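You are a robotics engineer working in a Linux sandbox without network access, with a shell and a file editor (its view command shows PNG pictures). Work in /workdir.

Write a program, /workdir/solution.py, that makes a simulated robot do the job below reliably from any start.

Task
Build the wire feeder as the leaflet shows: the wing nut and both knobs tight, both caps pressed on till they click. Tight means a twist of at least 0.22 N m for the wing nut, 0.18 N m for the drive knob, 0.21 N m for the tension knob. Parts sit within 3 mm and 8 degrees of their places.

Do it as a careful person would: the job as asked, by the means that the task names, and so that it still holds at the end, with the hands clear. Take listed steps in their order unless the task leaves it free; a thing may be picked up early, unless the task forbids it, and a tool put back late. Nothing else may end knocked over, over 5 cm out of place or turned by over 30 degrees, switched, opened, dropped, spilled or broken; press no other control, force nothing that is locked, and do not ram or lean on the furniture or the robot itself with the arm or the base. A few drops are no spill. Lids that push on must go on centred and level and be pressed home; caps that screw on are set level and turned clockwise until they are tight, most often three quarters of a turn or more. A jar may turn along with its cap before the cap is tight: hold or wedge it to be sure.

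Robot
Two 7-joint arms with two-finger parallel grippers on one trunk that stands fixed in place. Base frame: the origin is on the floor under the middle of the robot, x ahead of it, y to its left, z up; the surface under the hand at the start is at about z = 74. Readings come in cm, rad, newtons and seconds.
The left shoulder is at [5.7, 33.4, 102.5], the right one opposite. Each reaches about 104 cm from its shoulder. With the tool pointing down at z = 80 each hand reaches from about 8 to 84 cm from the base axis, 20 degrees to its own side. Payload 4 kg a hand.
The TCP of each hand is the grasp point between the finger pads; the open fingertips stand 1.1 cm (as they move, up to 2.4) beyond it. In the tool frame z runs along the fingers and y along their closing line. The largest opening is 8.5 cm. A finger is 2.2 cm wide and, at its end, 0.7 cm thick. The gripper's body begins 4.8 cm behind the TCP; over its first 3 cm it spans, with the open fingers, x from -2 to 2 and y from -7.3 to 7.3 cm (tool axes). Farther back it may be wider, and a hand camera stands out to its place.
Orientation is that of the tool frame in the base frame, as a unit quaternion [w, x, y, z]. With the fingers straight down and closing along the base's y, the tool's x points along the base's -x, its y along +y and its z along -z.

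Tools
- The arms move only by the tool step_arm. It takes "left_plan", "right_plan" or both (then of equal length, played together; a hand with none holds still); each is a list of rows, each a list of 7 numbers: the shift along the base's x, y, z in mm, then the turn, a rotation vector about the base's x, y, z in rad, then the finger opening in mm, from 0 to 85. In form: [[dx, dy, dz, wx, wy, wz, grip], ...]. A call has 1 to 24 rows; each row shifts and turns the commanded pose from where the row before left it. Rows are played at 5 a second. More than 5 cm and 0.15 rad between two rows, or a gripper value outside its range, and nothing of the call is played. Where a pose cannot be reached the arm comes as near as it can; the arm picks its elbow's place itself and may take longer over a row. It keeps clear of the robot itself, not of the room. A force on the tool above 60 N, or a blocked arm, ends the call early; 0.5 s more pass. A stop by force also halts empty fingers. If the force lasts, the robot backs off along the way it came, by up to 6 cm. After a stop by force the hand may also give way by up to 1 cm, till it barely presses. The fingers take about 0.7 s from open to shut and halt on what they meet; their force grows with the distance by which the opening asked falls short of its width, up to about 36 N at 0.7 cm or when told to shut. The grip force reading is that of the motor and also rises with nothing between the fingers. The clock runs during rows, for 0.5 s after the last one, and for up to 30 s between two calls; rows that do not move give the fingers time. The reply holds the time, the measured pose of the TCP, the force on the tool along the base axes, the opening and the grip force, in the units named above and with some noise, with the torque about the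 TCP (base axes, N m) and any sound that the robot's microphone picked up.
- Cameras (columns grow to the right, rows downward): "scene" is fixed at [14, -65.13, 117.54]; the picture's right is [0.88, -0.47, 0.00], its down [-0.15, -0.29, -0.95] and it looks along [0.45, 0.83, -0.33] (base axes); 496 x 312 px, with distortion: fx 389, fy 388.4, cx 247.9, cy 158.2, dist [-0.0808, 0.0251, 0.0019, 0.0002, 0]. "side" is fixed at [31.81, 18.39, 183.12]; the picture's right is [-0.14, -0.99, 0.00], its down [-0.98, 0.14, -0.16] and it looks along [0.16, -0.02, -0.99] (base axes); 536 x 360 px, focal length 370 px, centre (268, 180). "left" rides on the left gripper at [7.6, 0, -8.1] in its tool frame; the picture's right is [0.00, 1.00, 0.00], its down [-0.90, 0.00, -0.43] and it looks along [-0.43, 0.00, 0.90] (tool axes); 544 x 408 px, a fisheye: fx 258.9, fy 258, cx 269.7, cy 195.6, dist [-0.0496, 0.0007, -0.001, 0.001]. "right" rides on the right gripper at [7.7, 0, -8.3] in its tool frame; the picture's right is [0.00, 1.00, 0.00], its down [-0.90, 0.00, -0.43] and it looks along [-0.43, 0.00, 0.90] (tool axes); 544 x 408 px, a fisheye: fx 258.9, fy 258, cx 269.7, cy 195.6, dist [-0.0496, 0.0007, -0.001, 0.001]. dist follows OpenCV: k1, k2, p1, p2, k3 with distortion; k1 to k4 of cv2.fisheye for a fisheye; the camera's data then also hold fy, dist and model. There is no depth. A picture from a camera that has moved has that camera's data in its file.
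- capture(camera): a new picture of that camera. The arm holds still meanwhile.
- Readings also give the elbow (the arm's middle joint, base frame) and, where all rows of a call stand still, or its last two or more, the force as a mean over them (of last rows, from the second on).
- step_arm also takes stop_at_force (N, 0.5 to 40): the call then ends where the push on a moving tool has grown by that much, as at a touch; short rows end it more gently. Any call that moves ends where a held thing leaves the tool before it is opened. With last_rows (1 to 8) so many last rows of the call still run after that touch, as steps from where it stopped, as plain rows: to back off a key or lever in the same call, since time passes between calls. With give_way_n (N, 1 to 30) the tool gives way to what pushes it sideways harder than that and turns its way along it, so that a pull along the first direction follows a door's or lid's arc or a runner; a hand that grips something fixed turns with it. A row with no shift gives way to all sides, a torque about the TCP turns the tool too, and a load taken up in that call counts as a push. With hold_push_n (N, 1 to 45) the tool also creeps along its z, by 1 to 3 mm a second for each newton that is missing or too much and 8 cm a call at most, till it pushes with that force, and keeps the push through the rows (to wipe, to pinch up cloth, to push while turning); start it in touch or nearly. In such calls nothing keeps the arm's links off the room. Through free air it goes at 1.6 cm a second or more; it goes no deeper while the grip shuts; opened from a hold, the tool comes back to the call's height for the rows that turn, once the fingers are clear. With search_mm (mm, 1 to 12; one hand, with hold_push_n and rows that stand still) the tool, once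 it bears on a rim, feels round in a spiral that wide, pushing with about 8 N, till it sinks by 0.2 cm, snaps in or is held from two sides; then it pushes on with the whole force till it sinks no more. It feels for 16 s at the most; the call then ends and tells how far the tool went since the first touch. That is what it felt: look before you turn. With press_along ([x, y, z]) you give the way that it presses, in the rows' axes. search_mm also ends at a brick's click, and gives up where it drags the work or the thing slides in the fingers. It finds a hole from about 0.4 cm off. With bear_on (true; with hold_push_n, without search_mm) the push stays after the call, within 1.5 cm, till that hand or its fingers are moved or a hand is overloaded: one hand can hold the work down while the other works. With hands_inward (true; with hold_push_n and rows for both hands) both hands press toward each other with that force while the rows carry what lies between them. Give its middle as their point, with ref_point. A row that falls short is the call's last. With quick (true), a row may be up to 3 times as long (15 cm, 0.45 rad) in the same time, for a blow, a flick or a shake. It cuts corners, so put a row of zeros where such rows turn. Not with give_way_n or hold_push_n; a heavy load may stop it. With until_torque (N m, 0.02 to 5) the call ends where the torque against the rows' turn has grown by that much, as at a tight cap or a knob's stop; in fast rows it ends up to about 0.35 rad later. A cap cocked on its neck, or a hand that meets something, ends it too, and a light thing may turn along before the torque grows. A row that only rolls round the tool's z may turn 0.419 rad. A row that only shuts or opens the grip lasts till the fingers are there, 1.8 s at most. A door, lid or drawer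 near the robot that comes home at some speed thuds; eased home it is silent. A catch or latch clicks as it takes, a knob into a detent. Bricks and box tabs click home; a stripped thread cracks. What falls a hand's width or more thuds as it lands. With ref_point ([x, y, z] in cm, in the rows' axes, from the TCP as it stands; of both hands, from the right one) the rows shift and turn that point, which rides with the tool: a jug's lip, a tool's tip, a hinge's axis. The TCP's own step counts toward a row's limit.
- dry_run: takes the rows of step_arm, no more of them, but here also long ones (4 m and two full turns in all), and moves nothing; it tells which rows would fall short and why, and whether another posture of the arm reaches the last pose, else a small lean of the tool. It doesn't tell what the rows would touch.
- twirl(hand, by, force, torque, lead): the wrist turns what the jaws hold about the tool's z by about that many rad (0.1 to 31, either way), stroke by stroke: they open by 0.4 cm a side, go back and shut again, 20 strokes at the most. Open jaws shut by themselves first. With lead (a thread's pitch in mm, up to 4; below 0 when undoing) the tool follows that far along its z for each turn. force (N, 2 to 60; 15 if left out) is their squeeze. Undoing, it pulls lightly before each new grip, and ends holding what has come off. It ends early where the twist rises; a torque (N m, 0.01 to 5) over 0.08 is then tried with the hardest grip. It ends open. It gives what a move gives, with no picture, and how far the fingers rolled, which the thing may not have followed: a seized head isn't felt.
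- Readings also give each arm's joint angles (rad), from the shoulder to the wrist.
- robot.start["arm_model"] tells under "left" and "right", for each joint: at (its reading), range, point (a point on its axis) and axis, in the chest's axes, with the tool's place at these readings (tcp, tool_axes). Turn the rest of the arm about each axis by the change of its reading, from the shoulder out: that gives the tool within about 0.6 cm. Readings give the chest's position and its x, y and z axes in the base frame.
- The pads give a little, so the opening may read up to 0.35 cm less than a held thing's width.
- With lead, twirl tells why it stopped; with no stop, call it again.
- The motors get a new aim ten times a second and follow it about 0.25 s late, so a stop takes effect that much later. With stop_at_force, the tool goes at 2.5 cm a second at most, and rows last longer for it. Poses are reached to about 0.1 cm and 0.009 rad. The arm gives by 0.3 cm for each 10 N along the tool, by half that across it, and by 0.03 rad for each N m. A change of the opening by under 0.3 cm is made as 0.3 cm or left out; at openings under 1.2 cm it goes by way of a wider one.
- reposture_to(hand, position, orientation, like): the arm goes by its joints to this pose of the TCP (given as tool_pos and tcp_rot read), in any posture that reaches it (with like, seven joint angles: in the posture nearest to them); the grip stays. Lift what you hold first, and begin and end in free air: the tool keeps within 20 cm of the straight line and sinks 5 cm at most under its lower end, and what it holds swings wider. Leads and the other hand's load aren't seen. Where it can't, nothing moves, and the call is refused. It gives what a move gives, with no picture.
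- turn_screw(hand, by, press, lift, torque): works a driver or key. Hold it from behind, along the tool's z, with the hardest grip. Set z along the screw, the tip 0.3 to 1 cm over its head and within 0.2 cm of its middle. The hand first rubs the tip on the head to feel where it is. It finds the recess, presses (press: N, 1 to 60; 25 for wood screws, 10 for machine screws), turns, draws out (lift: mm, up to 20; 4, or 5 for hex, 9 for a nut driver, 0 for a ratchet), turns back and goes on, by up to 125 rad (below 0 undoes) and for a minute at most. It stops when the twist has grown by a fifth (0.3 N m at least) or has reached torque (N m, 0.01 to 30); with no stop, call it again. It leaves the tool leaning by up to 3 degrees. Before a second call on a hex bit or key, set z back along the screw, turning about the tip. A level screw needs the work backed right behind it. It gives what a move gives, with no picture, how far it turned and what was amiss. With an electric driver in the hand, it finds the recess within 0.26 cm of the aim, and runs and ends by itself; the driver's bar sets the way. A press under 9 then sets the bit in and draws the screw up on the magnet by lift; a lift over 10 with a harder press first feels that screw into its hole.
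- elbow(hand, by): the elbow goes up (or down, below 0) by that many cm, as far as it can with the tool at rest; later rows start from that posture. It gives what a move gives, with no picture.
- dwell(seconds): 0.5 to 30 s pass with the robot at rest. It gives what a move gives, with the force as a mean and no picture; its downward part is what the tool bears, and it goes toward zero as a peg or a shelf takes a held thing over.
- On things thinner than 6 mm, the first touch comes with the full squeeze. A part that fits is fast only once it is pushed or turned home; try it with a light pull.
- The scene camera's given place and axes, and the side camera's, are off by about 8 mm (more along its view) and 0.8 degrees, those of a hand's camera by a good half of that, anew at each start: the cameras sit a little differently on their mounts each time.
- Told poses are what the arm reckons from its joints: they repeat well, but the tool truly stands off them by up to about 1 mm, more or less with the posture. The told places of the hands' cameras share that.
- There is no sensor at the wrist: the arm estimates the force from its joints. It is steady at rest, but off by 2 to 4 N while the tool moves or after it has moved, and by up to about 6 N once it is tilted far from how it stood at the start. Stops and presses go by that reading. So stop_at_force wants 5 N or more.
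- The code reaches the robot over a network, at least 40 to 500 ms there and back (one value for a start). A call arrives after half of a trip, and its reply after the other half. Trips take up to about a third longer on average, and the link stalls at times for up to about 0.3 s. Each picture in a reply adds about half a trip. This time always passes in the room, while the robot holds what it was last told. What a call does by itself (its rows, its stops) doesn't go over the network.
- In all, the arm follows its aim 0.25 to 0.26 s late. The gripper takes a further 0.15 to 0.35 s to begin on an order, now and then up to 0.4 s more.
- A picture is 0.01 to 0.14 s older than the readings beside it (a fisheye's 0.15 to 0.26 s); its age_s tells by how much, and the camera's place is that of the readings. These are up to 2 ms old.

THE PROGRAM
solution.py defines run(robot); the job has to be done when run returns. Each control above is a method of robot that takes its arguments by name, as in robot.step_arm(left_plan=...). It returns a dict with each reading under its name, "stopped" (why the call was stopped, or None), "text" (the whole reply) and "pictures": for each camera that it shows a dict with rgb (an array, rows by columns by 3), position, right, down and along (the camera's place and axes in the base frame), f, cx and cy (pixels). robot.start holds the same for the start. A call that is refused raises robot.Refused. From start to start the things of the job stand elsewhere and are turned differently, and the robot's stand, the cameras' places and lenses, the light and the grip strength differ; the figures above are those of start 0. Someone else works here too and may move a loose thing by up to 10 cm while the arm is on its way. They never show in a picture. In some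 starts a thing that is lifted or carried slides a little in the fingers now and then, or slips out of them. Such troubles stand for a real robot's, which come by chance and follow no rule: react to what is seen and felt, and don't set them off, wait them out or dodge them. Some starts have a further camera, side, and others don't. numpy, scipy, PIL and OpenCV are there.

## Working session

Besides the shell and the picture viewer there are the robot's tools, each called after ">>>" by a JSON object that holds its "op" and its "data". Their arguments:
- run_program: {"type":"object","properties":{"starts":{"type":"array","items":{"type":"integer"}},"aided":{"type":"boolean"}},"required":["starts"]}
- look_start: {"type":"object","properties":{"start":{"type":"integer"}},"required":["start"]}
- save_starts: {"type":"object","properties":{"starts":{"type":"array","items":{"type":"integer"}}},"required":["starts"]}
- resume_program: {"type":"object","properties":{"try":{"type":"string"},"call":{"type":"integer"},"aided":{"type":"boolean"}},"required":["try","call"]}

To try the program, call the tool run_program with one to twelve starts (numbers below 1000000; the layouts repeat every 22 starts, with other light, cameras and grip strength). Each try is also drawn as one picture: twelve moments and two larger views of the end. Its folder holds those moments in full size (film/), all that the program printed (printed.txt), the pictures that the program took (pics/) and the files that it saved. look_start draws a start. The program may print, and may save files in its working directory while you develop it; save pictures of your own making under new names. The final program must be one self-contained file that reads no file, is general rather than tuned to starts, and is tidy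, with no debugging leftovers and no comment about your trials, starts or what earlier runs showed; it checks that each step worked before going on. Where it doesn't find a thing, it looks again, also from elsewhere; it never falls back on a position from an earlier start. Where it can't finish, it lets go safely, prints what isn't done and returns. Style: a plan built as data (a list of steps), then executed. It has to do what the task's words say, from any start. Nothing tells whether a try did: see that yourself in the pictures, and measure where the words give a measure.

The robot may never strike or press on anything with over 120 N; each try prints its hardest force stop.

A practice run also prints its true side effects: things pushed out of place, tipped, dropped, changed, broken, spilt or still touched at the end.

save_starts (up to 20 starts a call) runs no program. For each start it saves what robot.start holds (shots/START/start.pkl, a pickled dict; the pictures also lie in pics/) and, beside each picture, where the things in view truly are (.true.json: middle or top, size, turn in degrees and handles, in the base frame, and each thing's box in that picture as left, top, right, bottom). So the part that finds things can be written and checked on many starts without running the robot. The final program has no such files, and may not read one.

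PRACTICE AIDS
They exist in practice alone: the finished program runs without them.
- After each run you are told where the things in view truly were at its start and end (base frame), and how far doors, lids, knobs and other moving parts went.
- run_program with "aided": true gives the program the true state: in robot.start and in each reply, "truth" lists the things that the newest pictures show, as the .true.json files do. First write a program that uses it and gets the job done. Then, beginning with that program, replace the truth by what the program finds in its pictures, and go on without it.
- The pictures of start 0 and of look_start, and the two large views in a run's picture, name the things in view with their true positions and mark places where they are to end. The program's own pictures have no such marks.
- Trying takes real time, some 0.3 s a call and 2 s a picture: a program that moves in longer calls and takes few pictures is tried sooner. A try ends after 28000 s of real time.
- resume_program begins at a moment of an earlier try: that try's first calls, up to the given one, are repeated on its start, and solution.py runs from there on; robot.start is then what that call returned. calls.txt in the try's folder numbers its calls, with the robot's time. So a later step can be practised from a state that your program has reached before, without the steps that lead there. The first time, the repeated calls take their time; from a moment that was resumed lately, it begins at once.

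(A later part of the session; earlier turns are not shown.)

```bash
cd /workdir; cat src/e_hand.py src/f_plan.py
```

```text
# ---------------------------------------------------------------- the hands
#
# A stance is the TCP's x, y and z, the tool's yaw, and its pitch: the lean of the fingers toward that yaw.

WRIST = 31.0                  # from the TCP back to the wrist
FOLDED, REACH = 27.0, 73.0    # the least and the greatest distance from the shoulder to the wrist
MID_YAW = 140                 # of the left hand, with its wrist in the middle of its range
TURNING_RANGE = 60.0          # the hand changes its yaw no farther than this from the shoulder
CRUISE = 4.0                  # the least height over the table at which anything travels
MARGIN = 2.5                  # kept from all things on the way


def tool_pose(stance):
    return shift(*stance[:3]) @ turn(z=stance[3]) @ turn(y=180 - stance[4])


def stance_of(pose, near):
    """The stance for this pose of the tool, with the yaw that is nearest to the given one."""
    yaw = near + wrapped(heading(pose) - near)
    forward = pose[0, 2] * np.cos(np.radians(yaw)) + pose[1, 2] * np.sin(np.radians(yaw))
    return np.array([*pose[:3, 3], yaw, np.degrees(np.arctan2(forward, -pose[2, 2]))])


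def raised(stance, height):
    return stance + (0, 0, height, 0, 0)


def between(stances, step, angle):
    """The way through these stances in steps no longer than this, without the first stance."""
    way = []
    for start, end in zip(stances, stances[1:]):
        count = int(max(length((end - start)[:3]) / step, length((end - start)[3:]) / angle)) + 1
        way += list(np.linspace(start, end, count + 1)[1:])
    return way


class Hand:
    """One arm with its gripper and camera."""

    def __init__(self, robot, side):
        self.robot, self.side, self.sign = robot, side, 1 if side == 'left' else -1
        self.shoulder = np.array([6, 33 * self.sign, 102.5])
        self.mount = np.zeros(6)
        self.load = None            # the part in the fingers, and its pose in the tool frame
        self.clicked = False
        self.note(robot.start)
        self.aim = self.pose        # the pose that the arm has been told to take
        self.opening = min(self.width, 8.5)

    def note(self, reply):
        """Takes in the readings of a reply; gives the reason why the call was stopped, if it was."""
        w, x, y, z = reply[f'{self.side}_tcp_rot']
        self.pose = shift(*reply[f'{self.side}_tool_pos'])
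        self.pose[:3, :3] = Rotation.from_quat([x, y, z, w]).as_matrix()
        self.stance = stance_of(self.pose, self.sign * 62 * (2.6 - reply[f'{self.side}_joint angles'][6]))
        self.width, self.twist = reply[f'{self.side}_width'], reply[f'{self.side}_wrist_torque'][2]
        self.clicked |= 'heard: ' in reply['text'] and any(word in reply['text'] for word in ('snap', 'click'))
        return reply['stopped']

    def look(self):
        picture = self.robot.capture(camera=self.side)['pictures'][self.side]
        return View(picture, self.pose, self.width, self.mount)

    def stance_for(self, pose):
        return stance_of(pose, MID_YAW * self.sign)

    def stretch(self, stance):
        """From the shoulder to the wrist."""
        yaw, pitch = np.radians(stance[3:])
        fingers = np.array([np.sin(pitch) * np.cos(yaw), np.sin(pitch) * np.sin(yaw), -np.cos(pitch)])
        return stance[:3] - WRIST * fingers - self.shoulder

    def effort(self, stance, reserve=0.0):
        """How awkward the stance is; infinite if it is out of reach."""
        out = self.stretch(raised(stance, 4))
        stretch = length(out) / (REACH - 0.3 - reserve)
        folded = (FOLDED + reserve) / length(out[:2])
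        wound = abs(stance[3] * self.sign - MID_YAW) / (145 - 5 * reserve)
        if max(stretch, folded, wound) > 1 or not -75 < stance[4] < 40.1:
            return np.inf
        return 2 * stretch ** 12 + folded ** 12 + wound ** 4 + abs(stance[4]) / 12

    def reachable(self, stance):
        """The stance, drawn toward the shoulder as far as it is out of reach."""
        out = self.stretch(stance)
        excess = length(out[:2]) - np.sqrt(REACH ** 2 - out[2] ** 2)
        return stance - (*unit(out[:2]) * max(excess, 0), 0, 0, 0)

    def rows(self, way):
        poses = [self.aim, *(tool_pose(self.reachable(stance)) for stance in way)]
        return [[*map(float, 10 * (end - start)[:3, 3]),
                 *map(float, Rotation.from_matrix(end[:3, :3] @ start[:3, :3].T).as_rotvec()), 10.0 * self.opening]
                for start, end in zip(poses, poses[1:])]

    def play(self, rows, **options):
        for first in range(0, len(rows), 24):
            batch = rows[first:first + 24]
            stopped = self.note(self.robot.step_arm(**{f'{self.side}_plan': batch}, **options))
            for row in batch:
                self.aim = nudged(self.aim, np.r_[np.divide(row[:3], 10), np.degrees(row[3:6])], self.aim[:3, 3])
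            if stopped or 'hold_push_n' in options:
                self.aim = self.pose
            if self.load and (self.width < 0.5 or 'left the tool' in (stopped or '')):
                (part, _), self.load = self.load, None
                raise Trouble(f'the {part.name} slipped out of the fingers')
            if stopped:
                return stopped

    def off_aim(self):
        """The shift and the turn from the pose that the arm was told to take to the one that it has."""
        twist = Rotation.from_matrix(self.pose[:3, :3] @ self.aim[:3, :3].T)
        return np.r_[(self.pose - self.aim)[:3, 3], twist.as_rotvec(degrees=True)]

    def rows_to(self, stances, step, angle):
        return self.rows(between([stance_of(self.aim, self.stance[3]), *stances], step, angle))

    def move(self, *stances, step=3.5):
        """Goes through these stances in free air, and waits till the arm is there."""
        stopped = self.play(self.rows_to(stances, step, 7.5))
        for wait in range(6):
            miss = self.off_aim()
            if stopped:
                break
            if length(miss[:3]) < 0.2 + 0.08 * wait and length(miss[3:]) < 1 + 0.3 * wait:
                self.aim = nudged(self.aim, (0.7 if wait else 0.3) * miss, self.aim[:3, 3])
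                return
            if wait == 2 and length(miss[:3]) < 4:      # a push has left the arm's own aim elsewhere
                self.aim = self.pose
                stopped = self.play(self.rows_to(stances[-1:], 1, 7.5))
            else:
                stopped = self.play(self.still(3))
        self.aim = self.pose
        raise Trouble(f'the {self.side} hand did not get to its place')

    def still(self, count=1):
        return [[0.0] * 6 + [10.0 * self.opening]] * count

    def settle(self, stance):
        """Goes to the stance as closely as the arm can."""
        for _ in range(3):
            self.move(stance, step=1.5)
            if length((self.stance - stance)[:3]) < 0.1 and abs(self.stance[3] - stance[3]) < 0.4:
                break

    def lower(self, stance, force, step=0.4):
        """Goes to the stance, but no farther than to a touch; gives the height that is left."""
        self.play(self.rows_to([stance], step, 3), stop_at_force=force)
        return self.stance[2] - stance[2]

    def push(self, force, rows=4, **options):
        down = {'press_along': [0, 0, -1]} if abs(self.stance[4]) > 3 else {}
        return self.play(self.still(rows), hold_push_n=force, **down, **options)

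    def grip(self, opening):
        self.opening = float(np.clip(opening, 0, 8.5))
        self.play(self.still())

    def roll(self, stance_at, yaw, step, **options):
        """Turns to this yaw through the stances that the function gives; tells whether it was stopped."""
        start = stance_of(self.aim, self.stance[3])[3]
        yaws = np.linspace(start, yaw, int(abs(yaw - start) / step) + 2)
        return bool(self.play(self.rows(map(stance_at, yaws)), **options))

    def creep(self, stance_at, yaw, step, limit):
        """Turns clockwise toward this yaw with a pause after each step; tells whether the twist rose to the limit."""
        for goal in np.linspace(self.stance[3], yaw, int((self.stance[3] - yaw) / step) + 2)[1:]:
            if self.roll(stance_at, goal, 7.5) or self.twist > limit:
                return True
        return False

    def pulled_in(self, stance):
        out = stance[:2] - self.shoulder[:2]
        return np.array([*self.shoulder[:2] + out * min(1, TURNING_RANGE / length(out)), stance[2], stance[3], 0])

    def route(self, start, goal):
        """The stances to pass, but for their heights."""
        if length((goal - start)[:2]) < 6 and length((goal - start)[3:]) < 25:
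            return [start, goal]
        return [start, self.pulled_in(start), self.pulled_in(goal), goal]

    def can_visit(self, *stances):
        """Whether the arm can go to these stances, one after the other."""
        way = [self.stance]
        for goal in stances:
            start = way[-1]
            way += [np.array([*s[:2], max(s[2], TABLE + 16), *s[3:]]) for s in self.route(start, goal)[1:-1]] + [goal]
        text = self.robot.dry_run(**{f'{self.side}_plan': self.rows(between(way, 100, 100))[:24]})['text']
        return 'fall short' not in text

    def travel(self, goal, room):
        """Goes to the goal over all that is in the way; a part is carried as low as that allows."""
        way = np.array([self.stance, *between(self.route(self.stance, goal), 2, 7)])
        points = hand_points(round(max(self.opening, self.width), 1))
        if self.load:
            points = np.vstack([points, carried(self.load[1], self.load[0].shape.corners)])
        safe = []
        for stance in way:
            placed = carried(tool_pose(stance), points)
            safe.append(stance[2] + max(room.lift(placed, MARGIN), TABLE + CRUISE - placed[:, 2].min()))
        safe = maximum_filter1d(safe, 5)
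        arch = np.minimum(np.maximum.accumulate(safe), np.maximum.accumulate(safe[::-1])[::-1])
        way[:, 2] = arch if self.load else np.maximum(arch, np.linspace(way[0, 2], goal[2], len(way)))
        if way[0, 2] > self.stance[2] + 0.5:
            self.move(way[0], step=2)
        self.move(*way[1:], step=2.5 if self.load else 4)
        if abs(way[-1, 2] - goal[2]) > 0.1:
            self.move(goal, step=2)


# ---------------------------------------------------------------- the plan

@dataclass(frozen=True)
class Step:
    """One part to be fitted. Heights are those of its underside over the top plate."""
    part: Part
    at: tuple             # its place on the top plate
    seat: float           # where it ends
    rim: float            # where it meets the top of its pin
    loose: float = 0.0    # how far over its seat it comes to rest before it is tightened or pressed
    lead: float = 0.0     # of its thread, if it has one
    torque: float = 0.0
    clicks: bool = False
    twists: tuple = ()    # turns to try if it will not go on
    pitches: tuple = (0, 10, -10, 20, -20)     # of the hand that fits it

    @property
    def pose(self):
        return shift(*self.at, self.seat)


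SQUARE_HOLE = (5, -5, 10, -10, 15, -15, 20, -20, 26, -26, 32, -32, 38, -38, 44)
PLAN = [
    Step(DISC, SPINDLE, seat=0.0, rim=11.2, pitches=(28, -28)),
    Step(SPOOL, SPINDLE, seat=1.0, rim=11.2),
    Step(WASHER, SPINDLE, seat=6.8, rim=11.2),
    Step(SPRING, SPINDLE, seat=7.8, rim=11.2),
    Step(WING_NUT, SPINDLE, seat=9.77, rim=11.2, loose=0.78, lead=0.125, torque=0.22, pitches=(0,)),
    Step(INLET, INLET_PEG, seat=0.0, rim=0.85, twists=(3, -3)),
    Step(OUTLET, OUTLET_PEG, seat=0.0, rim=0.85, twists=(3, -3)),
    Step(SPACER, SHAFT, seat=0.0, rim=3.3),
    Step(ROLL, SHAFT, seat=1.0, rim=3.3, twists=SQUARE_HOLE),
    Step(DRIVE_KNOB, SHAFT, seat=2.2, rim=3.3, loose=0.65, lead=0.1, torque=0.18),
    Step(ARM, STUD, seat=0.0, rim=2.4, twists=(0.7, -0.7, 1.4, -1.4)),
    Step(ROLLER, ROLLER_PIN, seat=1.0, rim=3.0),
    Step(PIVOT_CAP, PIVOT_PIN, seat=1.0, rim=1.9, loose=0.1, clicks=True),
    Step(ROLLER_CAP, ROLLER_PIN, seat=2.2, rim=3.0, loose=0.1, clicks=True),
    Step(TENSION_KNOB, STUD, seat=1.0, rim=2.4, loose=0.75, lead=0.125, torque=0.21),
]

# Stances from which the left hand looks over the table; the right one's are mirrored.
FIRST_LOOKS = [(47, 36, 98, 10, 0), (47, 12, 98, 0, 0), (63, 12, 98, 10, 0), (63, 36, 98, 10, 0),
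               (69, 36, 97, 180, -12), (69, 12, 97, 180, -12)]
MORE_LOOKS = [(66, 44, 96, 90, 0), (66, 20, 96, 90, 0), (44, 44, 96, 90, 0), (44, 20, 96, 90, 0), (50, 0, 96, 90, 0),
              (38, 8, 96, 0, 0), (38, 30, 96, 0, 0), (50, 8, 96, 270, 0), (62, 32, 96, 270, 0), (42, 32, 96, 270, 0)]
PARK = (36, 42, 102, 40, 0)


# ---------------------------------------------------------------- choosing grips

OPEN, RELEASE = 1.4, 0.7      # how much wider than a part the fingers open, to take it and to let it go
HOVER = 7.0                   # height over a grip from which the part is looked at
TIGHT, ROOMY = 0.3, 1.0       # the least clearance of the hand, and one that is ample
PITCHES = (0, 10, -10, 20, -20, 30, -30, 40, -40)
BACK, FORTH = -57, 33         # the pitches between which the hand swings to stand a part up


@dataclass(frozen=True, eq=False)
class Grip:
    """A way to hold a part that rests in some attitude."""
    hold: Hold
    yaw: float
    pitch: float
    aside: float
    attitude: np.ndarray
    rough: bool = False       # it only serves to get the part out of a cramped place

    @cached_property
    def pose(self):
        """Of the tool, in the part's frame. The pads' lower corners are at the hold's height."""
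        corner = np.copysign(1.1, self.pitch)
        lean = shift(x=self.aside - corner * max(0, 1 - abs(self.pitch) / self.hold.steep)) @ turn(y=180 - self.pitch)
        place = shift(*self.hold.at, self.hold.tip) @ turn(z=self.yaw)
        return inverse(self.attitude) @ place @ lean @ shift(-corner, 0, -fingertip(self.hold.width))

    @property
    def spare(self):
        return RELEASE if self.rough else OPEN


@dataclass(eq=False)
class Move:
    """A hand holds a part by a grip and sets it at a target: its seat or a place on the table."""
    step: Step
    hand: Hand
    grip: Grip
    target: np.ndarray
    cost: float
    seats: bool = False
    then: 'Move' = None       # follows at once, with the grip shifted while the part lies between the fingers


def grips_on(holds, pitches, attitude=np.eye(4), rough=False):
    return [Grip(hold, yaw, pitch, aside, attitude, rough) for pitch in pitches for hold in holds for yaw in hold.yaws
            for aside in hold.asides + (0.6, -0.6) * rough]


def holds_across(part, attitude):
    """The hold along y across the widest place of the part, if the fingers can take it there."""
    corners = carried(attitude, part.shape.corners)
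    low, high = (corners[abs(corners[:, 1] - y) < 0.02].mean(0) for y in (corners[:, 1].min(), corners[:, 1].max()))
    x, y, z = (low + high) / 2
    hold = Hold(round(high[1] - low[1], 1), max(0.13, z - 0.8), ALONG_Y, (x, y))
    if part is WING_NUT and z < 0.9:      # a wing may touch the table
        hold = replace(hold, tip=0.05, steep=30)
    return [hold] if hold.width < 7 and abs(high[0] - low[0]) < 1.5 else []


def grips_across(part, attitude, yaws, pitches, rough=False):
    attitudes = [turn(z=yaw) @ attitude for yaw in yaws]
    return [grip for each in attitudes for grip in grips_on(holds_across(part, each), pitches, each, rough)]


def swing_of(grip):
    """How far the hand can tip the part up."""
    return min(tilt_of(grip.attitude), grip.pitch - BACK if grip.yaw == 0 else FORTH - grip.pitch)


def swung(part, grip, angle):
    """The held part, tipped up by this angle and lowered till it or the fingers are about to touch."""
    attitude = part.resting(turn(y=angle) @ grip.attitude)
    lowest = carried(attitude @ grip.pose, hand_points(grip.hold.width))[:, 2].min()
    return shift(z=max(0, 0.12 - lowest)) @ attitude


class Planner:
    """Finds the moves that bring a step's part toward its seat."""

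    def __init__(self, hands, bench, step, rng, whim):
        self.hands, self.bench, self.step, self.part = hands, bench, step, step.part
        self.room = Room(bench, without=[step.part])
        self.rng, self.whim = rng, whim      # after a failure, chance has a say in the choice
        self.clearances = {}

    def cost(self, hand, pose, grip, spare, reserve=0.0):
        """Of going down to this grip on the part at this pose, with the fingers that much wider than the part."""
        tool, width = pose @ grip.pose, grip.hold.width
        effort = hand.effort(hand.stance_for(tool), reserve) if abs(tool[2, 1]) < 0.1 else np.inf
        if effort == np.inf:
            return effort
        key = (*tool[:3].round(2).ravel() + 0.0, width, spare)
        if key not in self.clearances:
            points = np.vstack([hand_points(width), hand_points(round(width + spare, 1))])
            self.clearances[key] = self.room.clearance(carried(tool, points), ROOMY)
        clearance = self.clearances[key]
        return effort + 8 * (ROOMY - clearance) if clearance >= (0.05 if grip.rough else TIGHT) else np.inf

    def picks(self, pose, grips, reserve=0.0):
        """The hands and grips that can take the part at this pose, with their costs; the best come first."""
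        picks = [(self.cost(hand, pose, grip, grip.spare + reserve / 2, reserve) + abs(grip.aside), hand, grip)
                 for grip in grips for hand in self.hands]
        return sorted((pick for pick in picks if pick[0] < np.inf), key=lambda pick: pick[0])

    def moves(self, picks, targets, seats=False):
        """The moves that can be made of these picks and targets; the best come first."""
        spare = RELEASE if seats else OPEN
        moves = [Move(self.step, hand, grip, target, cost + self.cost(hand, target, grip, spare), seats)
                 for cost, hand, grip in picks for target in targets]
        possible = [move for move in moves if move.cost < np.inf]
        return sorted(possible, key=lambda move: move.cost + self.whim * self.rng.random())

    def fittings(self, pose, reserve=0.0):
        """The moves from this pose straight to the seat."""
        seat = self.bench.feeder @ self.step.pose @ shift(z=self.step.loose)
        targets = [seat @ turn(z=yaw) for yaw in range(0, 360, self.part.period or 15)]
        grips = grips_on(self.part.holds[:1], self.step.pitches)
        moves = self.moves(self.picks(pose, grips, reserve), targets, seats=True)
        high = max(0, self.step.rim - self.step.seat - 3)
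        return [m for m in moves if m.hand.effort(raised(m.hand.stance_for(m.target @ m.grip.pose), high)) < np.inf]

    def turnings(self):
        """The hands and grips that can turn the part on its thread, each with the yaw up to which it has room;
        the best come first."""
        place, found = shift(*(self.bench.feeder @ self.step.pose)[:3, 3]), []
        for hand, pitch in product(self.hands, self.step.pitches):
            yaws = MID_YAW * hand.sign + np.arange(-110, 111, 10)
            grips = [Grip(self.part.holds[0], yaw, pitch, 0, np.eye(4)) for yaw in yaws]
            for free, run in groupby(grips, lambda grip: self.cost(hand, place, grip, OPEN, reserve=-0.5) < np.inf):
                run = list(run)
                if free and len(run) > 6:
                    cost = 8 * abs(pitch) - 10 * len(run) + 50 * self.whim * self.rng.random()
                    found.append((cost, hand, run[0], run[-1].yaw))
        return [way[1:] for way in sorted(found, key=lambda way: way[0])]

    def pressings(self):
        """The hands and grips with which the shut fingertips can press on the part; the best come first."""
        pose = shift(*(self.bench.feeder @ self.step.pose)[:3, 3])
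        grips = grips_on([Hold(0.0, self.part.shape.corners[:, 2].max())], self.step.pitches)
        ways = [(self.cost(hand, pose, grip, 0.0), hand, grip) for grip in grips for hand in self.hands]
        return [way[1:] for way in sorted(ways, key=lambda way: way[0]) if way[0] < np.inf]

    def free_places(self, attitude, near):
        """Poses for the part on bare table, for each spot a list of them; the nearest spots come first."""
        spots = np.mgrid[self.bench.front + 10:76:2.5, -42:45:2.5].reshape(2, -1).T
        spots = spots[np.argsort(length(spots - near[:2]) + 10 * self.whim * self.rng.random(len(spots)))]
        centred = shift(*-self.part.middle(attitude)[:2], TABLE + 0.01) @ attitude
        points = np.vstack(self.part.shape.skins)[::3]
        for spot in spots:
            if self.room.clearance(np.array([[*spot, TABLE]]), 4) > 3:
                poses = [shift(*spot) @ turn(z=yaw) @ centred for yaw in range(0, 360, 15)]
                yield [pose for pose in poses if self.room.clearance(carried(pose, points), 3) > 2.5]

    def stagings(self, picks, attitude, near, on_the_way=()):
        """Moves to places on the table from which the part can go to its seat, and where the hand also has
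        room for the attitudes and grips that it passes on the way."""
        for places in islice(self.free_places(attitude, near), 150 if picks else 0):
            verdicts = {}
            for move in self.moves(picks, places):
                place = move.target @ inverse(attitude)
                if any(self.cost(move.hand, place @ at, grip, RELEASE) == np.inf for at, grip in on_the_way):
                    continue
                key = id(move.target) if self.part.period in (180, 360) else 0
                if key not in verdicts:
                    verdicts[key] = bool(self.fittings(settled(self.part, move.target), reserve=2))
                if verdicts[key]:
                    yield move
                    break

    def rightings(self, pose):
        """Moves that stand the part up: in one swing where the first grip allows that, else with a second grip."""
        part, lying = self.part, self.part.attitude_of(pose)
        tilt = tilt_of(lying)
        yaws = range(0, 360, 90 if part.period else 30) if tilt > 170 else (0,)
        picks = self.picks(pose, grips_across(part, lying, yaws, (*PITCHES, -50)))
        for pick in picks:
            if tilt - swing_of(pick[2]) < 15:
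                yield from islice(self.stagings([pick], swung(part, pick[2], swing_of(pick[2])), pose[:3, 3]), 3)
        for cost, hand, grip in picks:
            halfway = swung(part, grip, tilt - 90)
            level = part.resting(halfway)
            holds = holds_across(part, level)
            if tilt - swing_of(grip) > 90 or not holds:
                continue
            second = Grip(holds[0], grip.yaw, FORTH - 8 if grip.yaw == 0 else BACK + 7, 0, level)
            last, passed = swung(part, second, swing_of(second)), [(halfway, grip), (level, second)]
            for move in islice(self.stagings([(cost, hand, second)], last, pose[:3, 3], passed), 3):
                yield Move(self.step, hand, grip, move.target @ inverse(last) @ halfway, cost, then=move)

    def overturnings(self, pose):
        """Moves that turn the arm, which is too long to be taken by its ends, end over end till it leans so far
        that it tips upright when it is let go."""
        grips = grips_across(ARM, ARM.attitude_of(pose), (90, 270), (40,))
        for pick in self.picks(pose, [grip for grip in grips if grip.yaw == 0]):
            leaning = swung(ARM, pick[2], 112)
            flat = shift(z=-TABLE) @ settled(ARM, leaning)
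            for places in islice(self.free_places(flat, pose[:3, 3]), 150):
                yield from self.moves([pick], [place @ inverse(flat) @ leaning for place in places])[:1]

    def advances(self, pose):
        """Moves to the seat, or to where the part stands upright and can go there."""
        if tilt_of(pose) < 10:
            yield from self.fittings(pose)[:8]
        elif self.part is ARM and tilt_of(pose) > 120:
            yield from self.overturnings(pose)
        else:
            yield from self.rightings(pose)
        yield from self.stagings(self.picks(pose, grips_on(self.part.holds, PITCHES))[:24], np.eye(4), pose[:3, 3])

    def removals(self, near):
        """Moves that take the part, however it can be had, to a free place and leave it lying as it does."""
        part, pose = self.part, self.bench.loose[self.part]
        lying = part.attitude_of(pose)
        grips = grips_on(part.holds, PITCHES, rough=True)
        if tilt_of(pose) > 10 or part.period:
            grips += grips_across(part, lying, range(0, 180, 15), PITCHES, rough=True)
        picks = self.picks(pose, grips)[:24]
        for places in islice(self.free_places(lying, near), 0, 100 if picks else 0, 5):
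            for move in self.moves(picks, places)[:3]:
                if any(self.advances(settled(part, move.target))):
                    yield move

    def options(self):
        """The moves that may come next; the best come first. The last ones take a neighbour out of the way."""
        pose = self.bench.loose[self.part]
        yield from islice(self.advances(pose), 20)
        yield from islice(self.removals(pose[:3, 3]), 10)
        away = {step: step.part.middle(self.bench.loose[step.part]) - self.part.middle(pose)
                for step in PLAN if step.part in self.bench.loose and step is not self.step}
        for step in sorted(away, key=lambda step: length(away[step])):
            if length(away[step]) < 6 + step.part.shape.size[0] / 2:
                planner = Planner(self.hands, self.bench, step, self.rng, self.whim)
                yield from islice(planner.removals(pose[:3, 3] + 18 * unit(away[step])), 3)
```

```bash
cd /workdir; cat src/c_vision.py
```

```text
# ---------------------------------------------------------------- vision

WOOD_TINT = np.array([0.18, -0.31])     # the table is the colour reference in every picture
FINGER_ROW = 225                        # the gripper fills the picture below this row
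SLIDE, SPIN = (0, 1), (5,)              # freedoms of a fit


def nudge(change):
    return shift(*change[:3]) @ turn(*change[3:])


def nudged(pose, change, pivot):
    """The pose, moved by a shift and a turn (base axes) about the pivot."""
    return shift(*pivot) @ nudge(change) @ shift(*-pivot) @ pose


class View:
    """A picture of a hand's fisheye camera, with the tool's pose and opening at that moment."""

    def __init__(self, picture, tool, opening, mount):
        self.rgb, self.tool, self.opening = np.asarray(picture['rgb']), tool, opening
        self.focal, self.centre = np.array([picture['f'], picture['fy']]), np.array([picture['cx'], picture['cy']])
        self.dist = np.array(picture['dist'], float)
        axes = np.transpose([picture[key] for key in ('right', 'down', 'along')])
        self.told = shift(*picture['position'])
        self.told[:3, :3] = Rotation.from_matrix(axes).as_matrix()
        self.bodies, self.plate, self.covered, self.foreign = (), None, None, None
        self.mounted(mount)

    def mounted(self, mount):
        """Corrects the told place of the camera by how it sits on its mount."""
        self.camera = self.told @ nudge(mount)
        self.eye = self.camera[:3, 3]
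        return self

    def project(self, points):
        local = (np.asarray(points) - self.eye) @ self.camera[:3, :3]
        radius = length(local[..., :2]) + 1e-12
        angle = np.arctan2(radius, local[..., 2])
        bent = angle * np.polyval([*self.dist[::-1], 1], angle ** 2)
        return local[..., :2] * (bent / radius)[..., None] * self.focal + self.centre

    def back_project(self, pixel, z):
        flat = cv2.fisheye.undistortPoints(((pixel - self.centre) / self.focal)[None, None], np.eye(3), self.dist)
        ray = self.camera[:3, :3] @ [*flat[0, 0], 1]
        return self.eye + ray * (z - self.eye[2]) / min(ray[2], -0.01)

    def scale(self, point):
        """Pixels to a centimetre."""
        return self.focal[0] / length(point - self.eye)

    def in_frame(self, pixels, last_row=400):
        row = pixels[..., 1]
        return (length(pixels - self.centre) < 0.98 * self.focal[0]) & (row > 3) & (row < last_row)

    @staticmethod
    def sample(image, pixels):
        pixels = pixels.astype(np.float32)
        return cv2.remap(image, pixels[..., 0], pixels[..., 1], cv2.INTER_LINEAR)

    @cached_property
    def tones(self):
        """For each pixel: its tint, and its brightness over the table's, as logarithms."""
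        smooth = cv2.GaussianBlur(self.rgb.astype(np.float32), (0, 0), 0.8)
        red, green, blue = np.log(smooth + 6).transpose(2, 0, 1)
        tones = np.dstack([red - green, blue - green, green])
        wood = (length(tones[..., :2] - WOOD_TINT) < 0.2) & (green > 3.8) & (smooth[..., 0] < 245)
        if wood.sum() > 500:
            tones -= np.median(tones[wood], axis=0) - (*WOOD_TINT, 0)
        glaring = (smooth[..., 0] > 245) & (smooth[..., 2] < 238) & (tones[..., 1] < -0.08)
        tones[glaring, 0] = tones[glaring, 0].clip(WOOD_TINT[0])
        glaring &= smooth[..., 1] > 245
        tones[glaring, 1] = tones[glaring, 1].clip(None, WOOD_TINT[1])
        return tones

    @cached_property
    def things(self):
        """1 where the picture shows something other than bare table."""
        differs = length((self.tones[..., :2] - WOOD_TINT) / (0.09, 0.14)) > 1
        return cv2.morphologyEx(differs.astype(np.uint8), cv2.MORPH_OPEN, np.ones((2, 2)))

    @cached_property
    def slopes(self):
        smooth = cv2.GaussianBlur(np.log(self.rgb.astype(np.float32) + 30), (0, 0), 0.7)
        red, green, blue = smooth.transpose(2, 0, 1)
        mixed = np.dstack([smooth.mean(2), 1.5 * (red - green), 1.5 * (blue - green)])
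        return [cv2.Sobel(mixed, cv2.CV_32F, *order, scale=1 / 8) for order in ((1, 0), (0, 1))]

    @cached_property
    def light(self):
        return (self.rgb.astype(np.float32) / 255) ** 2.2

    def pixels_and_normals(self, pose, point, along):
        pixel = self.project(carried(pose, point))
        return pixel, unit(self.project(carried(pose, point + 0.01 * along)) - pixel)[:, ::-1] * (1, -1)

    def edges_of(self, shape, pose, others=()):
        """The shape's edge points that show, with their pixels, their normals in the picture and their loop marks."""
        point, along, looped = shape.outline(carried(inverse(pose), self.eye))
        pixel, normal = self.pixels_and_normals(pose, point, along)
        point, shown = carried(pose, point), self.in_frame(pixel)
        for other, place in [(finger_shape(round(self.opening, 1)), self.tool), (PALM, self.tool), *others]:
            back = inverse(place)
            shown &= ~other.hides(carried(back, point), carried(back, self.eye), 0.1)
        return point[shown], pixel[shown], normal[shown], looped[shown]

    def edge_strength(self, pixel, normal, offsets=np.zeros((1, 2))):
        """How clearly, from 0 to 1, each of these edge points shows in the picture at each offset."""
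        dx, dy = (self.sample(slope, pixel + offsets[:, None]) for slope in self.slopes)
        nx, ny = normal[:, :1], normal[:, 1:]
        across = (length(dx * nx + dy * ny) - length(dy * nx - dx * ny)).clip(0)
        return across / (across + 0.035)

    def clarity(self, shape, pose, others=()):
        """From 0 to 1: how clearly the picture shows those of the shape's edges that are in view."""
        _, pixel, normal, _ = self.edges_of(shape, pose, others)
        return self.edge_strength(pixel, normal).sum() / max(len(pixel), 10) if len(pixel) else 0.0

    def nearest_edges(self, pixel, normal, reach):
        """Where the picture's edges cross these normals, and which ones were found."""
        steps = np.arange(-reach - 1.5, reach + 1.51, 0.25)
        line = pixel[:, None] + normal[:, None] * steps[:, None]
        tangent = normal[:, None, ::-1] * (1, -1)
        profile = sum(self.sample(self.light, line + side * tangent) for side in (-0.7, 0, 0.7)) / 3
        slope = length(gaussian_filter1d(profile, 2.5, axis=1, order=1)) * 4
        left, middle, right = slope[:, 5:-7], slope[:, 6:-6], slope[:, 7:-5]
        peaks = (middle >= left) & (middle > right)
        best = (peaks * middle / (1 + (steps[6:-6] / reach) ** 2)).argmax(1)
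        left, middle, right, found = (a[np.arange(len(pixel)), best] for a in (left, middle, right, peaks))
        offset = steps[6:-6][best] + 0.125 * ((left - right) / (left - 2 * middle + right - 1e-9)).clip(-1, 1)
        return pixel + normal * offset[:, None], found & (middle > 0.03 * profile.mean((1, 2)) + 0.002)

    def fit(self, shape, pose, freedoms, others=(), reaches=(3, 2, 1.5, 1.5), stiffness=0.3):
        """Moves the shape by these freedoms till its edges lie on the picture's."""
        basis = np.eye(6)[list(freedoms)] * (1, 1, 1, 20, 20, 20)
        start, total = pose, np.zeros(len(basis))
        pivot = carried(pose, shape.middle)
        for reach in reaches:
            point, pixel, normal, _ = self.edges_of(shape, pose, others)
            if len(point) < 8:
                break
            target, found = self.nearest_edges(pixel, normal, reach)
            error = ((target - pixel) * normal).sum(1)
            moved = [self.project(carried(nudged(np.eye(4), 0.01 * row, pivot), point)) for row in basis]
            rates = np.transpose([((m - pixel) * normal).sum(1) / 0.01 for m in moved])
            step = np.zeros(len(basis))
            for _ in range(6):
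                weight = found / (1 + ((error - rates @ step) / (0.3 * reach)) ** 2)
                step = np.linalg.solve(rates.T * weight @ rates + stiffness * np.eye(len(basis)),
                                       rates.T * weight @ error - stiffness * total)
            total += step
            pose = nudged(start, total @ basis, pivot)
        return pose

    def silhouette(self, shape, pose):
        mask = np.zeros(self.rgb.shape[:2], np.uint8)
        for skin in shape.skins:
            hull = cv2.convexHull((self.project(carried(pose, skin)) * 16).astype(np.int32))
            cv2.fillConvexPoly(mask, hull, 1, shift=4)
        return mask

    def likeness(self, part, pose, others=()):
        """From 0 to 1: how well the part's edges and colour agree with the picture."""
        _, pixel, normal, looped = self.edges_of(part.shape, pose, others)
        inside = self.silhouette(part.shape, pose)
        for other, place in [(finger_shape(round(self.opening, 1)), self.tool), *others]:
            inside &= 1 - self.silhouette(other, place)
        inside = cv2.erode(inside, np.ones((3, 3))) > 0
        if len(pixel) < 8 or inside.sum() < 8:
            return 0.0
        strength = self.edge_strength(pixel, normal)[0]
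        clarity = np.sqrt(strength.mean() * strength[looped if looped.sum() > 8 else slice(None)].mean())
        return clarity * tint_match(part, self.tones[inside][:, :2].mean(0), pose[2, 2] < 0.9)

    def stands_out(self, part, pose):
        """From 0 to 1: how well the part fills a patch of something foreign that has bare ground round it."""
        inside = self.silhouette(part.shape, pose) > 0
        if not inside.any():
            return 0.0
        gap = depth_in(~inside)
        around = (gap > 1.5) & (gap < 2.5 + 0.4 * self.scale(pose[:3, 3]))
        filled, crowded = (self.foreign[area].sum() / max((~self.covered[area]).sum(), 0.5 * area.sum(), 1)
                           for area in (inside, around))
        return np.sqrt(filled) * (1 - crowded)

    def search(self, shape, poses, radius, others=(), keep=3):
        """Slides the shape over the picture from each pose; gives the likeliest poses."""
        results = []
        for pose in poses:
            _, pixel, normal, _ = self.edges_of(shape, pose, others)
            if len(pixel) < 8:
                continue
            middle = carried(pose, shape.middle)
            reach = radius * self.scale(middle)
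            steps = np.linspace(-reach, reach, 2 * min(13, int(reach / 1.2) + 1) + 1)
            offsets = np.dstack(np.meshgrid(steps, steps)).reshape(-1, 2)
            every = len(pixel) // 60 + 1
            strength = self.edge_strength(pixel[::every], normal[::every], offsets).mean(1)
            moved = self.back_project(self.project(middle) + offsets[strength.argmax()], middle[2])
            results.append((strength.max(), shift(*moved - middle) @ pose))
        return [pose for _, pose in sorted(results, key=lambda result: -result[0])[:keep]]

    def covered_by(self, bodies):
        """Where these bodies or the fingers are, or nearly."""
        masks = [self.silhouette(*body) for body in [(finger_shape(round(self.opening, 1)), self.tool), *bodies]]
        return cv2.dilate(np.max(masks, axis=0), np.ones((7, 7))) > 0

    def among(self, feeder, bodies):
        """Tells the view where the feeder and the known bodies are. Whatever else shows on the table or on the
        top plate is foreign."""
        self.bodies = [(HOUSING, feeder), *bodies]
        self.plate = cv2.erode(self.silhouette(TOP_PLATE, feeder), np.ones((5, 5))) > 0
        self.covered = self.covered_by(bodies) | self.covered_by(self.bodies[:1]) & ~self.plate
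        self.foreign = (self.things > 0) & ~self.covered
        free = self.plate & ~self.covered
        if free.any():
            tones = self.tones - np.median(self.tones[free], axis=0)
            marked = (length(tones[..., :2]) > 0.1) | (abs(tones[..., 2]) > 0.35)
            marked |= np.hypot(*map(length, self.slopes)) > 0.03
            self.foreign[free] = without_holes(marked & self.plate, 4 * self.scale(feeder[:3, 3]) ** 2)[free]
        return self

    def shows(self, point):
        """Whether the point is in the picture and not behind a known body."""
        return self.in_frame(self.project(point), FINGER_ROW) and not any(
            shape.hides(*carried(inverse(place), [[point], [self.eye]]), 0.3)[0] for shape, place in self.bodies)

    def screens(self, part, pose, radius=0.0):
        """The known bodies that may hide some of the part, if it is within the radius of this pose."""
        sight, reach = np.array([part.middle(pose), self.eye]), part.shape.size[0] / 2 + radius
        taller = [(shape, place, carried(inverse(place), sight)) for shape, place in self.bodies
                  if carried(place, shape.corners)[:, 2].max() > part.foot(pose) + 0.3]
        return [(shape, place) for shape, place, (middle, eye) in taller if shape.hides(middle[None], eye, reach)[0]]

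    def score(self, part, pose):
        return self.likeness(part, pose, self.screens(part, pose)) * self.stands_out(part, pose)

    def match(self, part, spot, attitude, radius):
        """The best score and pose for the part lying near the spot in this attitude, turned any way."""
        period = part.period if abs(attitude[2, 2]) > 0.99 else 360
        level = shift(z=ground_under(spot)) @ attitude
        spot = self.back_project(self.project(spot), part.middle(level)[2])
        poses = [turn(z=yaw) @ level for yaw in np.arange(0, period or 1, min(15, 80 / part.shape.size[0]))]
        poses = [shift(*spot - part.middle(pose)) @ pose for pose in poses]
        others = self.screens(part, poses[0], radius)
        fits = [self.fit(part.shape, pose, SLIDE + SPIN if period else SLIDE, others)
                for pose in self.search(part.shape, poses, radius, others)]
        return best_of((self.score(part, pose), pose) for pose in fits)

    def patches(self):
        return (without_holes(self.foreign, 120) & ~self.covered).astype(np.uint8)

    def sighting(self, pixel, inside):
        """The view, and the place, area and tint of the patch that it shows at this pixel."""
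        spot = self.back_project(np.array(pixel, float), TABLE + 1 + PLATE * self.plate[int(pixel[1]), int(pixel[0])])
        return self, spot, inside.sum() / self.scale(spot) ** 2, self.tones[inside & self.foreign][:, :2].mean(0)

    def blobs(self):
        """A sighting of each patch that has bare ground all round it."""
        count, labels, stats, middles = cv2.connectedComponentsWithStats(self.patches())
        for label in range(1, count):
            if 30 < stats[label, cv2.CC_STAT_AREA] < 20000 and self.foreign[labels == label].any():
                if self.in_frame(np.argwhere(labels == label)[:, ::-1], 300).all():
                    yield self.sighting(middles[label], labels == label)

    def bulges(self):
        """A sighting of each bulge of a patch: that is how a part shows that touches something else."""
        depth = cv2.GaussianBlur(depth_in(self.patches()), (0, 0), 1)
        for row, column in np.argwhere((depth == cv2.dilate(depth, np.ones((9, 9)))) & (depth > 3)).tolist():
            inside = cv2.circle(np.zeros_like(self.things), (column, row), int(depth[row, column] + 1), 1, -1) > 0
            if self.in_frame(np.array([column, row]), 300) and self.foreign[inside].any():
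                yield self.sighting((column, row), inside)


def depth_in(mask):
    """For each pixel: how far it lies within the mask."""
    return cv2.distanceTransform(mask.astype(np.uint8), cv2.DIST_L2, 5)


def without_holes(mask, area):
    """The mask with its cracks closed and its holes up to this area filled."""
    closed = cv2.morphologyEx(mask.astype(np.uint8), cv2.MORPH_CLOSE, np.ones((3, 3)))
    _, labels, stats, _ = cv2.connectedComponentsWithStats(1 - closed, connectivity=4)
    return (closed > 0) | (stats[labels, cv2.CC_STAT_AREA] < area)


def ground_under(point):
    return TABLE + PLATE * (point[2] > TABLE + PLATE + 0.3)


def best_of(results):
    return max(results, key=lambda result: result[0], default=(0.0, None))


def tint_match(part, tint, tipped):
    """From 0 to 1: whether this tint may be the part's, which glare can pale."""
    own = np.array([part.tint, tipped and part.side_tint or part.tint])
    strength = np.clip(own @ tint / (length(own) ** 2 + 1e-6), 0.55, 1.25)
    return np.exp(-(length(tint - strength[:, None] * own) / (0.2 + 0.1 * length(own))) ** 4).max()


def calibrate(views, feeder):
    """Finds how the camera sits on its mount, and the feeder's pose, from the top plate and the finger pads."""
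    values = np.zeros(10)
    spread = np.array([0.3, 0.3, 0.4, 0.3, 0.3, 0.3, 1, 1, 0.02, 2])

    def placed(values):
        return feeder @ shift(*values[6:9]) @ turn(z=values[9])

    def errors(values):
        pose, misses = placed(values), []
        for view, on_plate, point, target, normal in matches:
            pixel = view.mounted(values[:6]).project(carried(pose if on_plate else view.tool, point))
            misses.append(((pixel - target) * normal).sum(1))
        misses = np.concatenate(misses) / (0.3 * reach)
        return np.r_[np.sign(misses) * np.sqrt(np.log1p(misses ** 2)), values / spread]

    for stage, reach in enumerate((14, 8, 4, 3, 2, 1.5)):
        matches, pose = [], placed(values)
        for view in views:
            view.mounted(values[:6])
            point, pixel, normal, _ = view.edges_of(TOP_PLATE, pose, [(PINS, pose)])
            seen = [(True, carried(inverse(pose), point), pixel, normal, reach)]
            if stage > 2:
                point, along = pad_edges(view.opening)
                seen.append((False, point, *view.pixels_and_normals(view.tool, point, along), 1.5 * reach))
            for on_plate, point, pixel, normal, within in seen:
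                if len(point):
                    target, found = view.nearest_edges(pixel, normal, within)
                    matches.append((view, on_plate, point[found], target[found], normal[found]))
        values = least_squares(errors, values, x_scale=spread, ftol=1e-4).x
    return values[:6], placed(values), np.median(np.abs(errors(values)))
```

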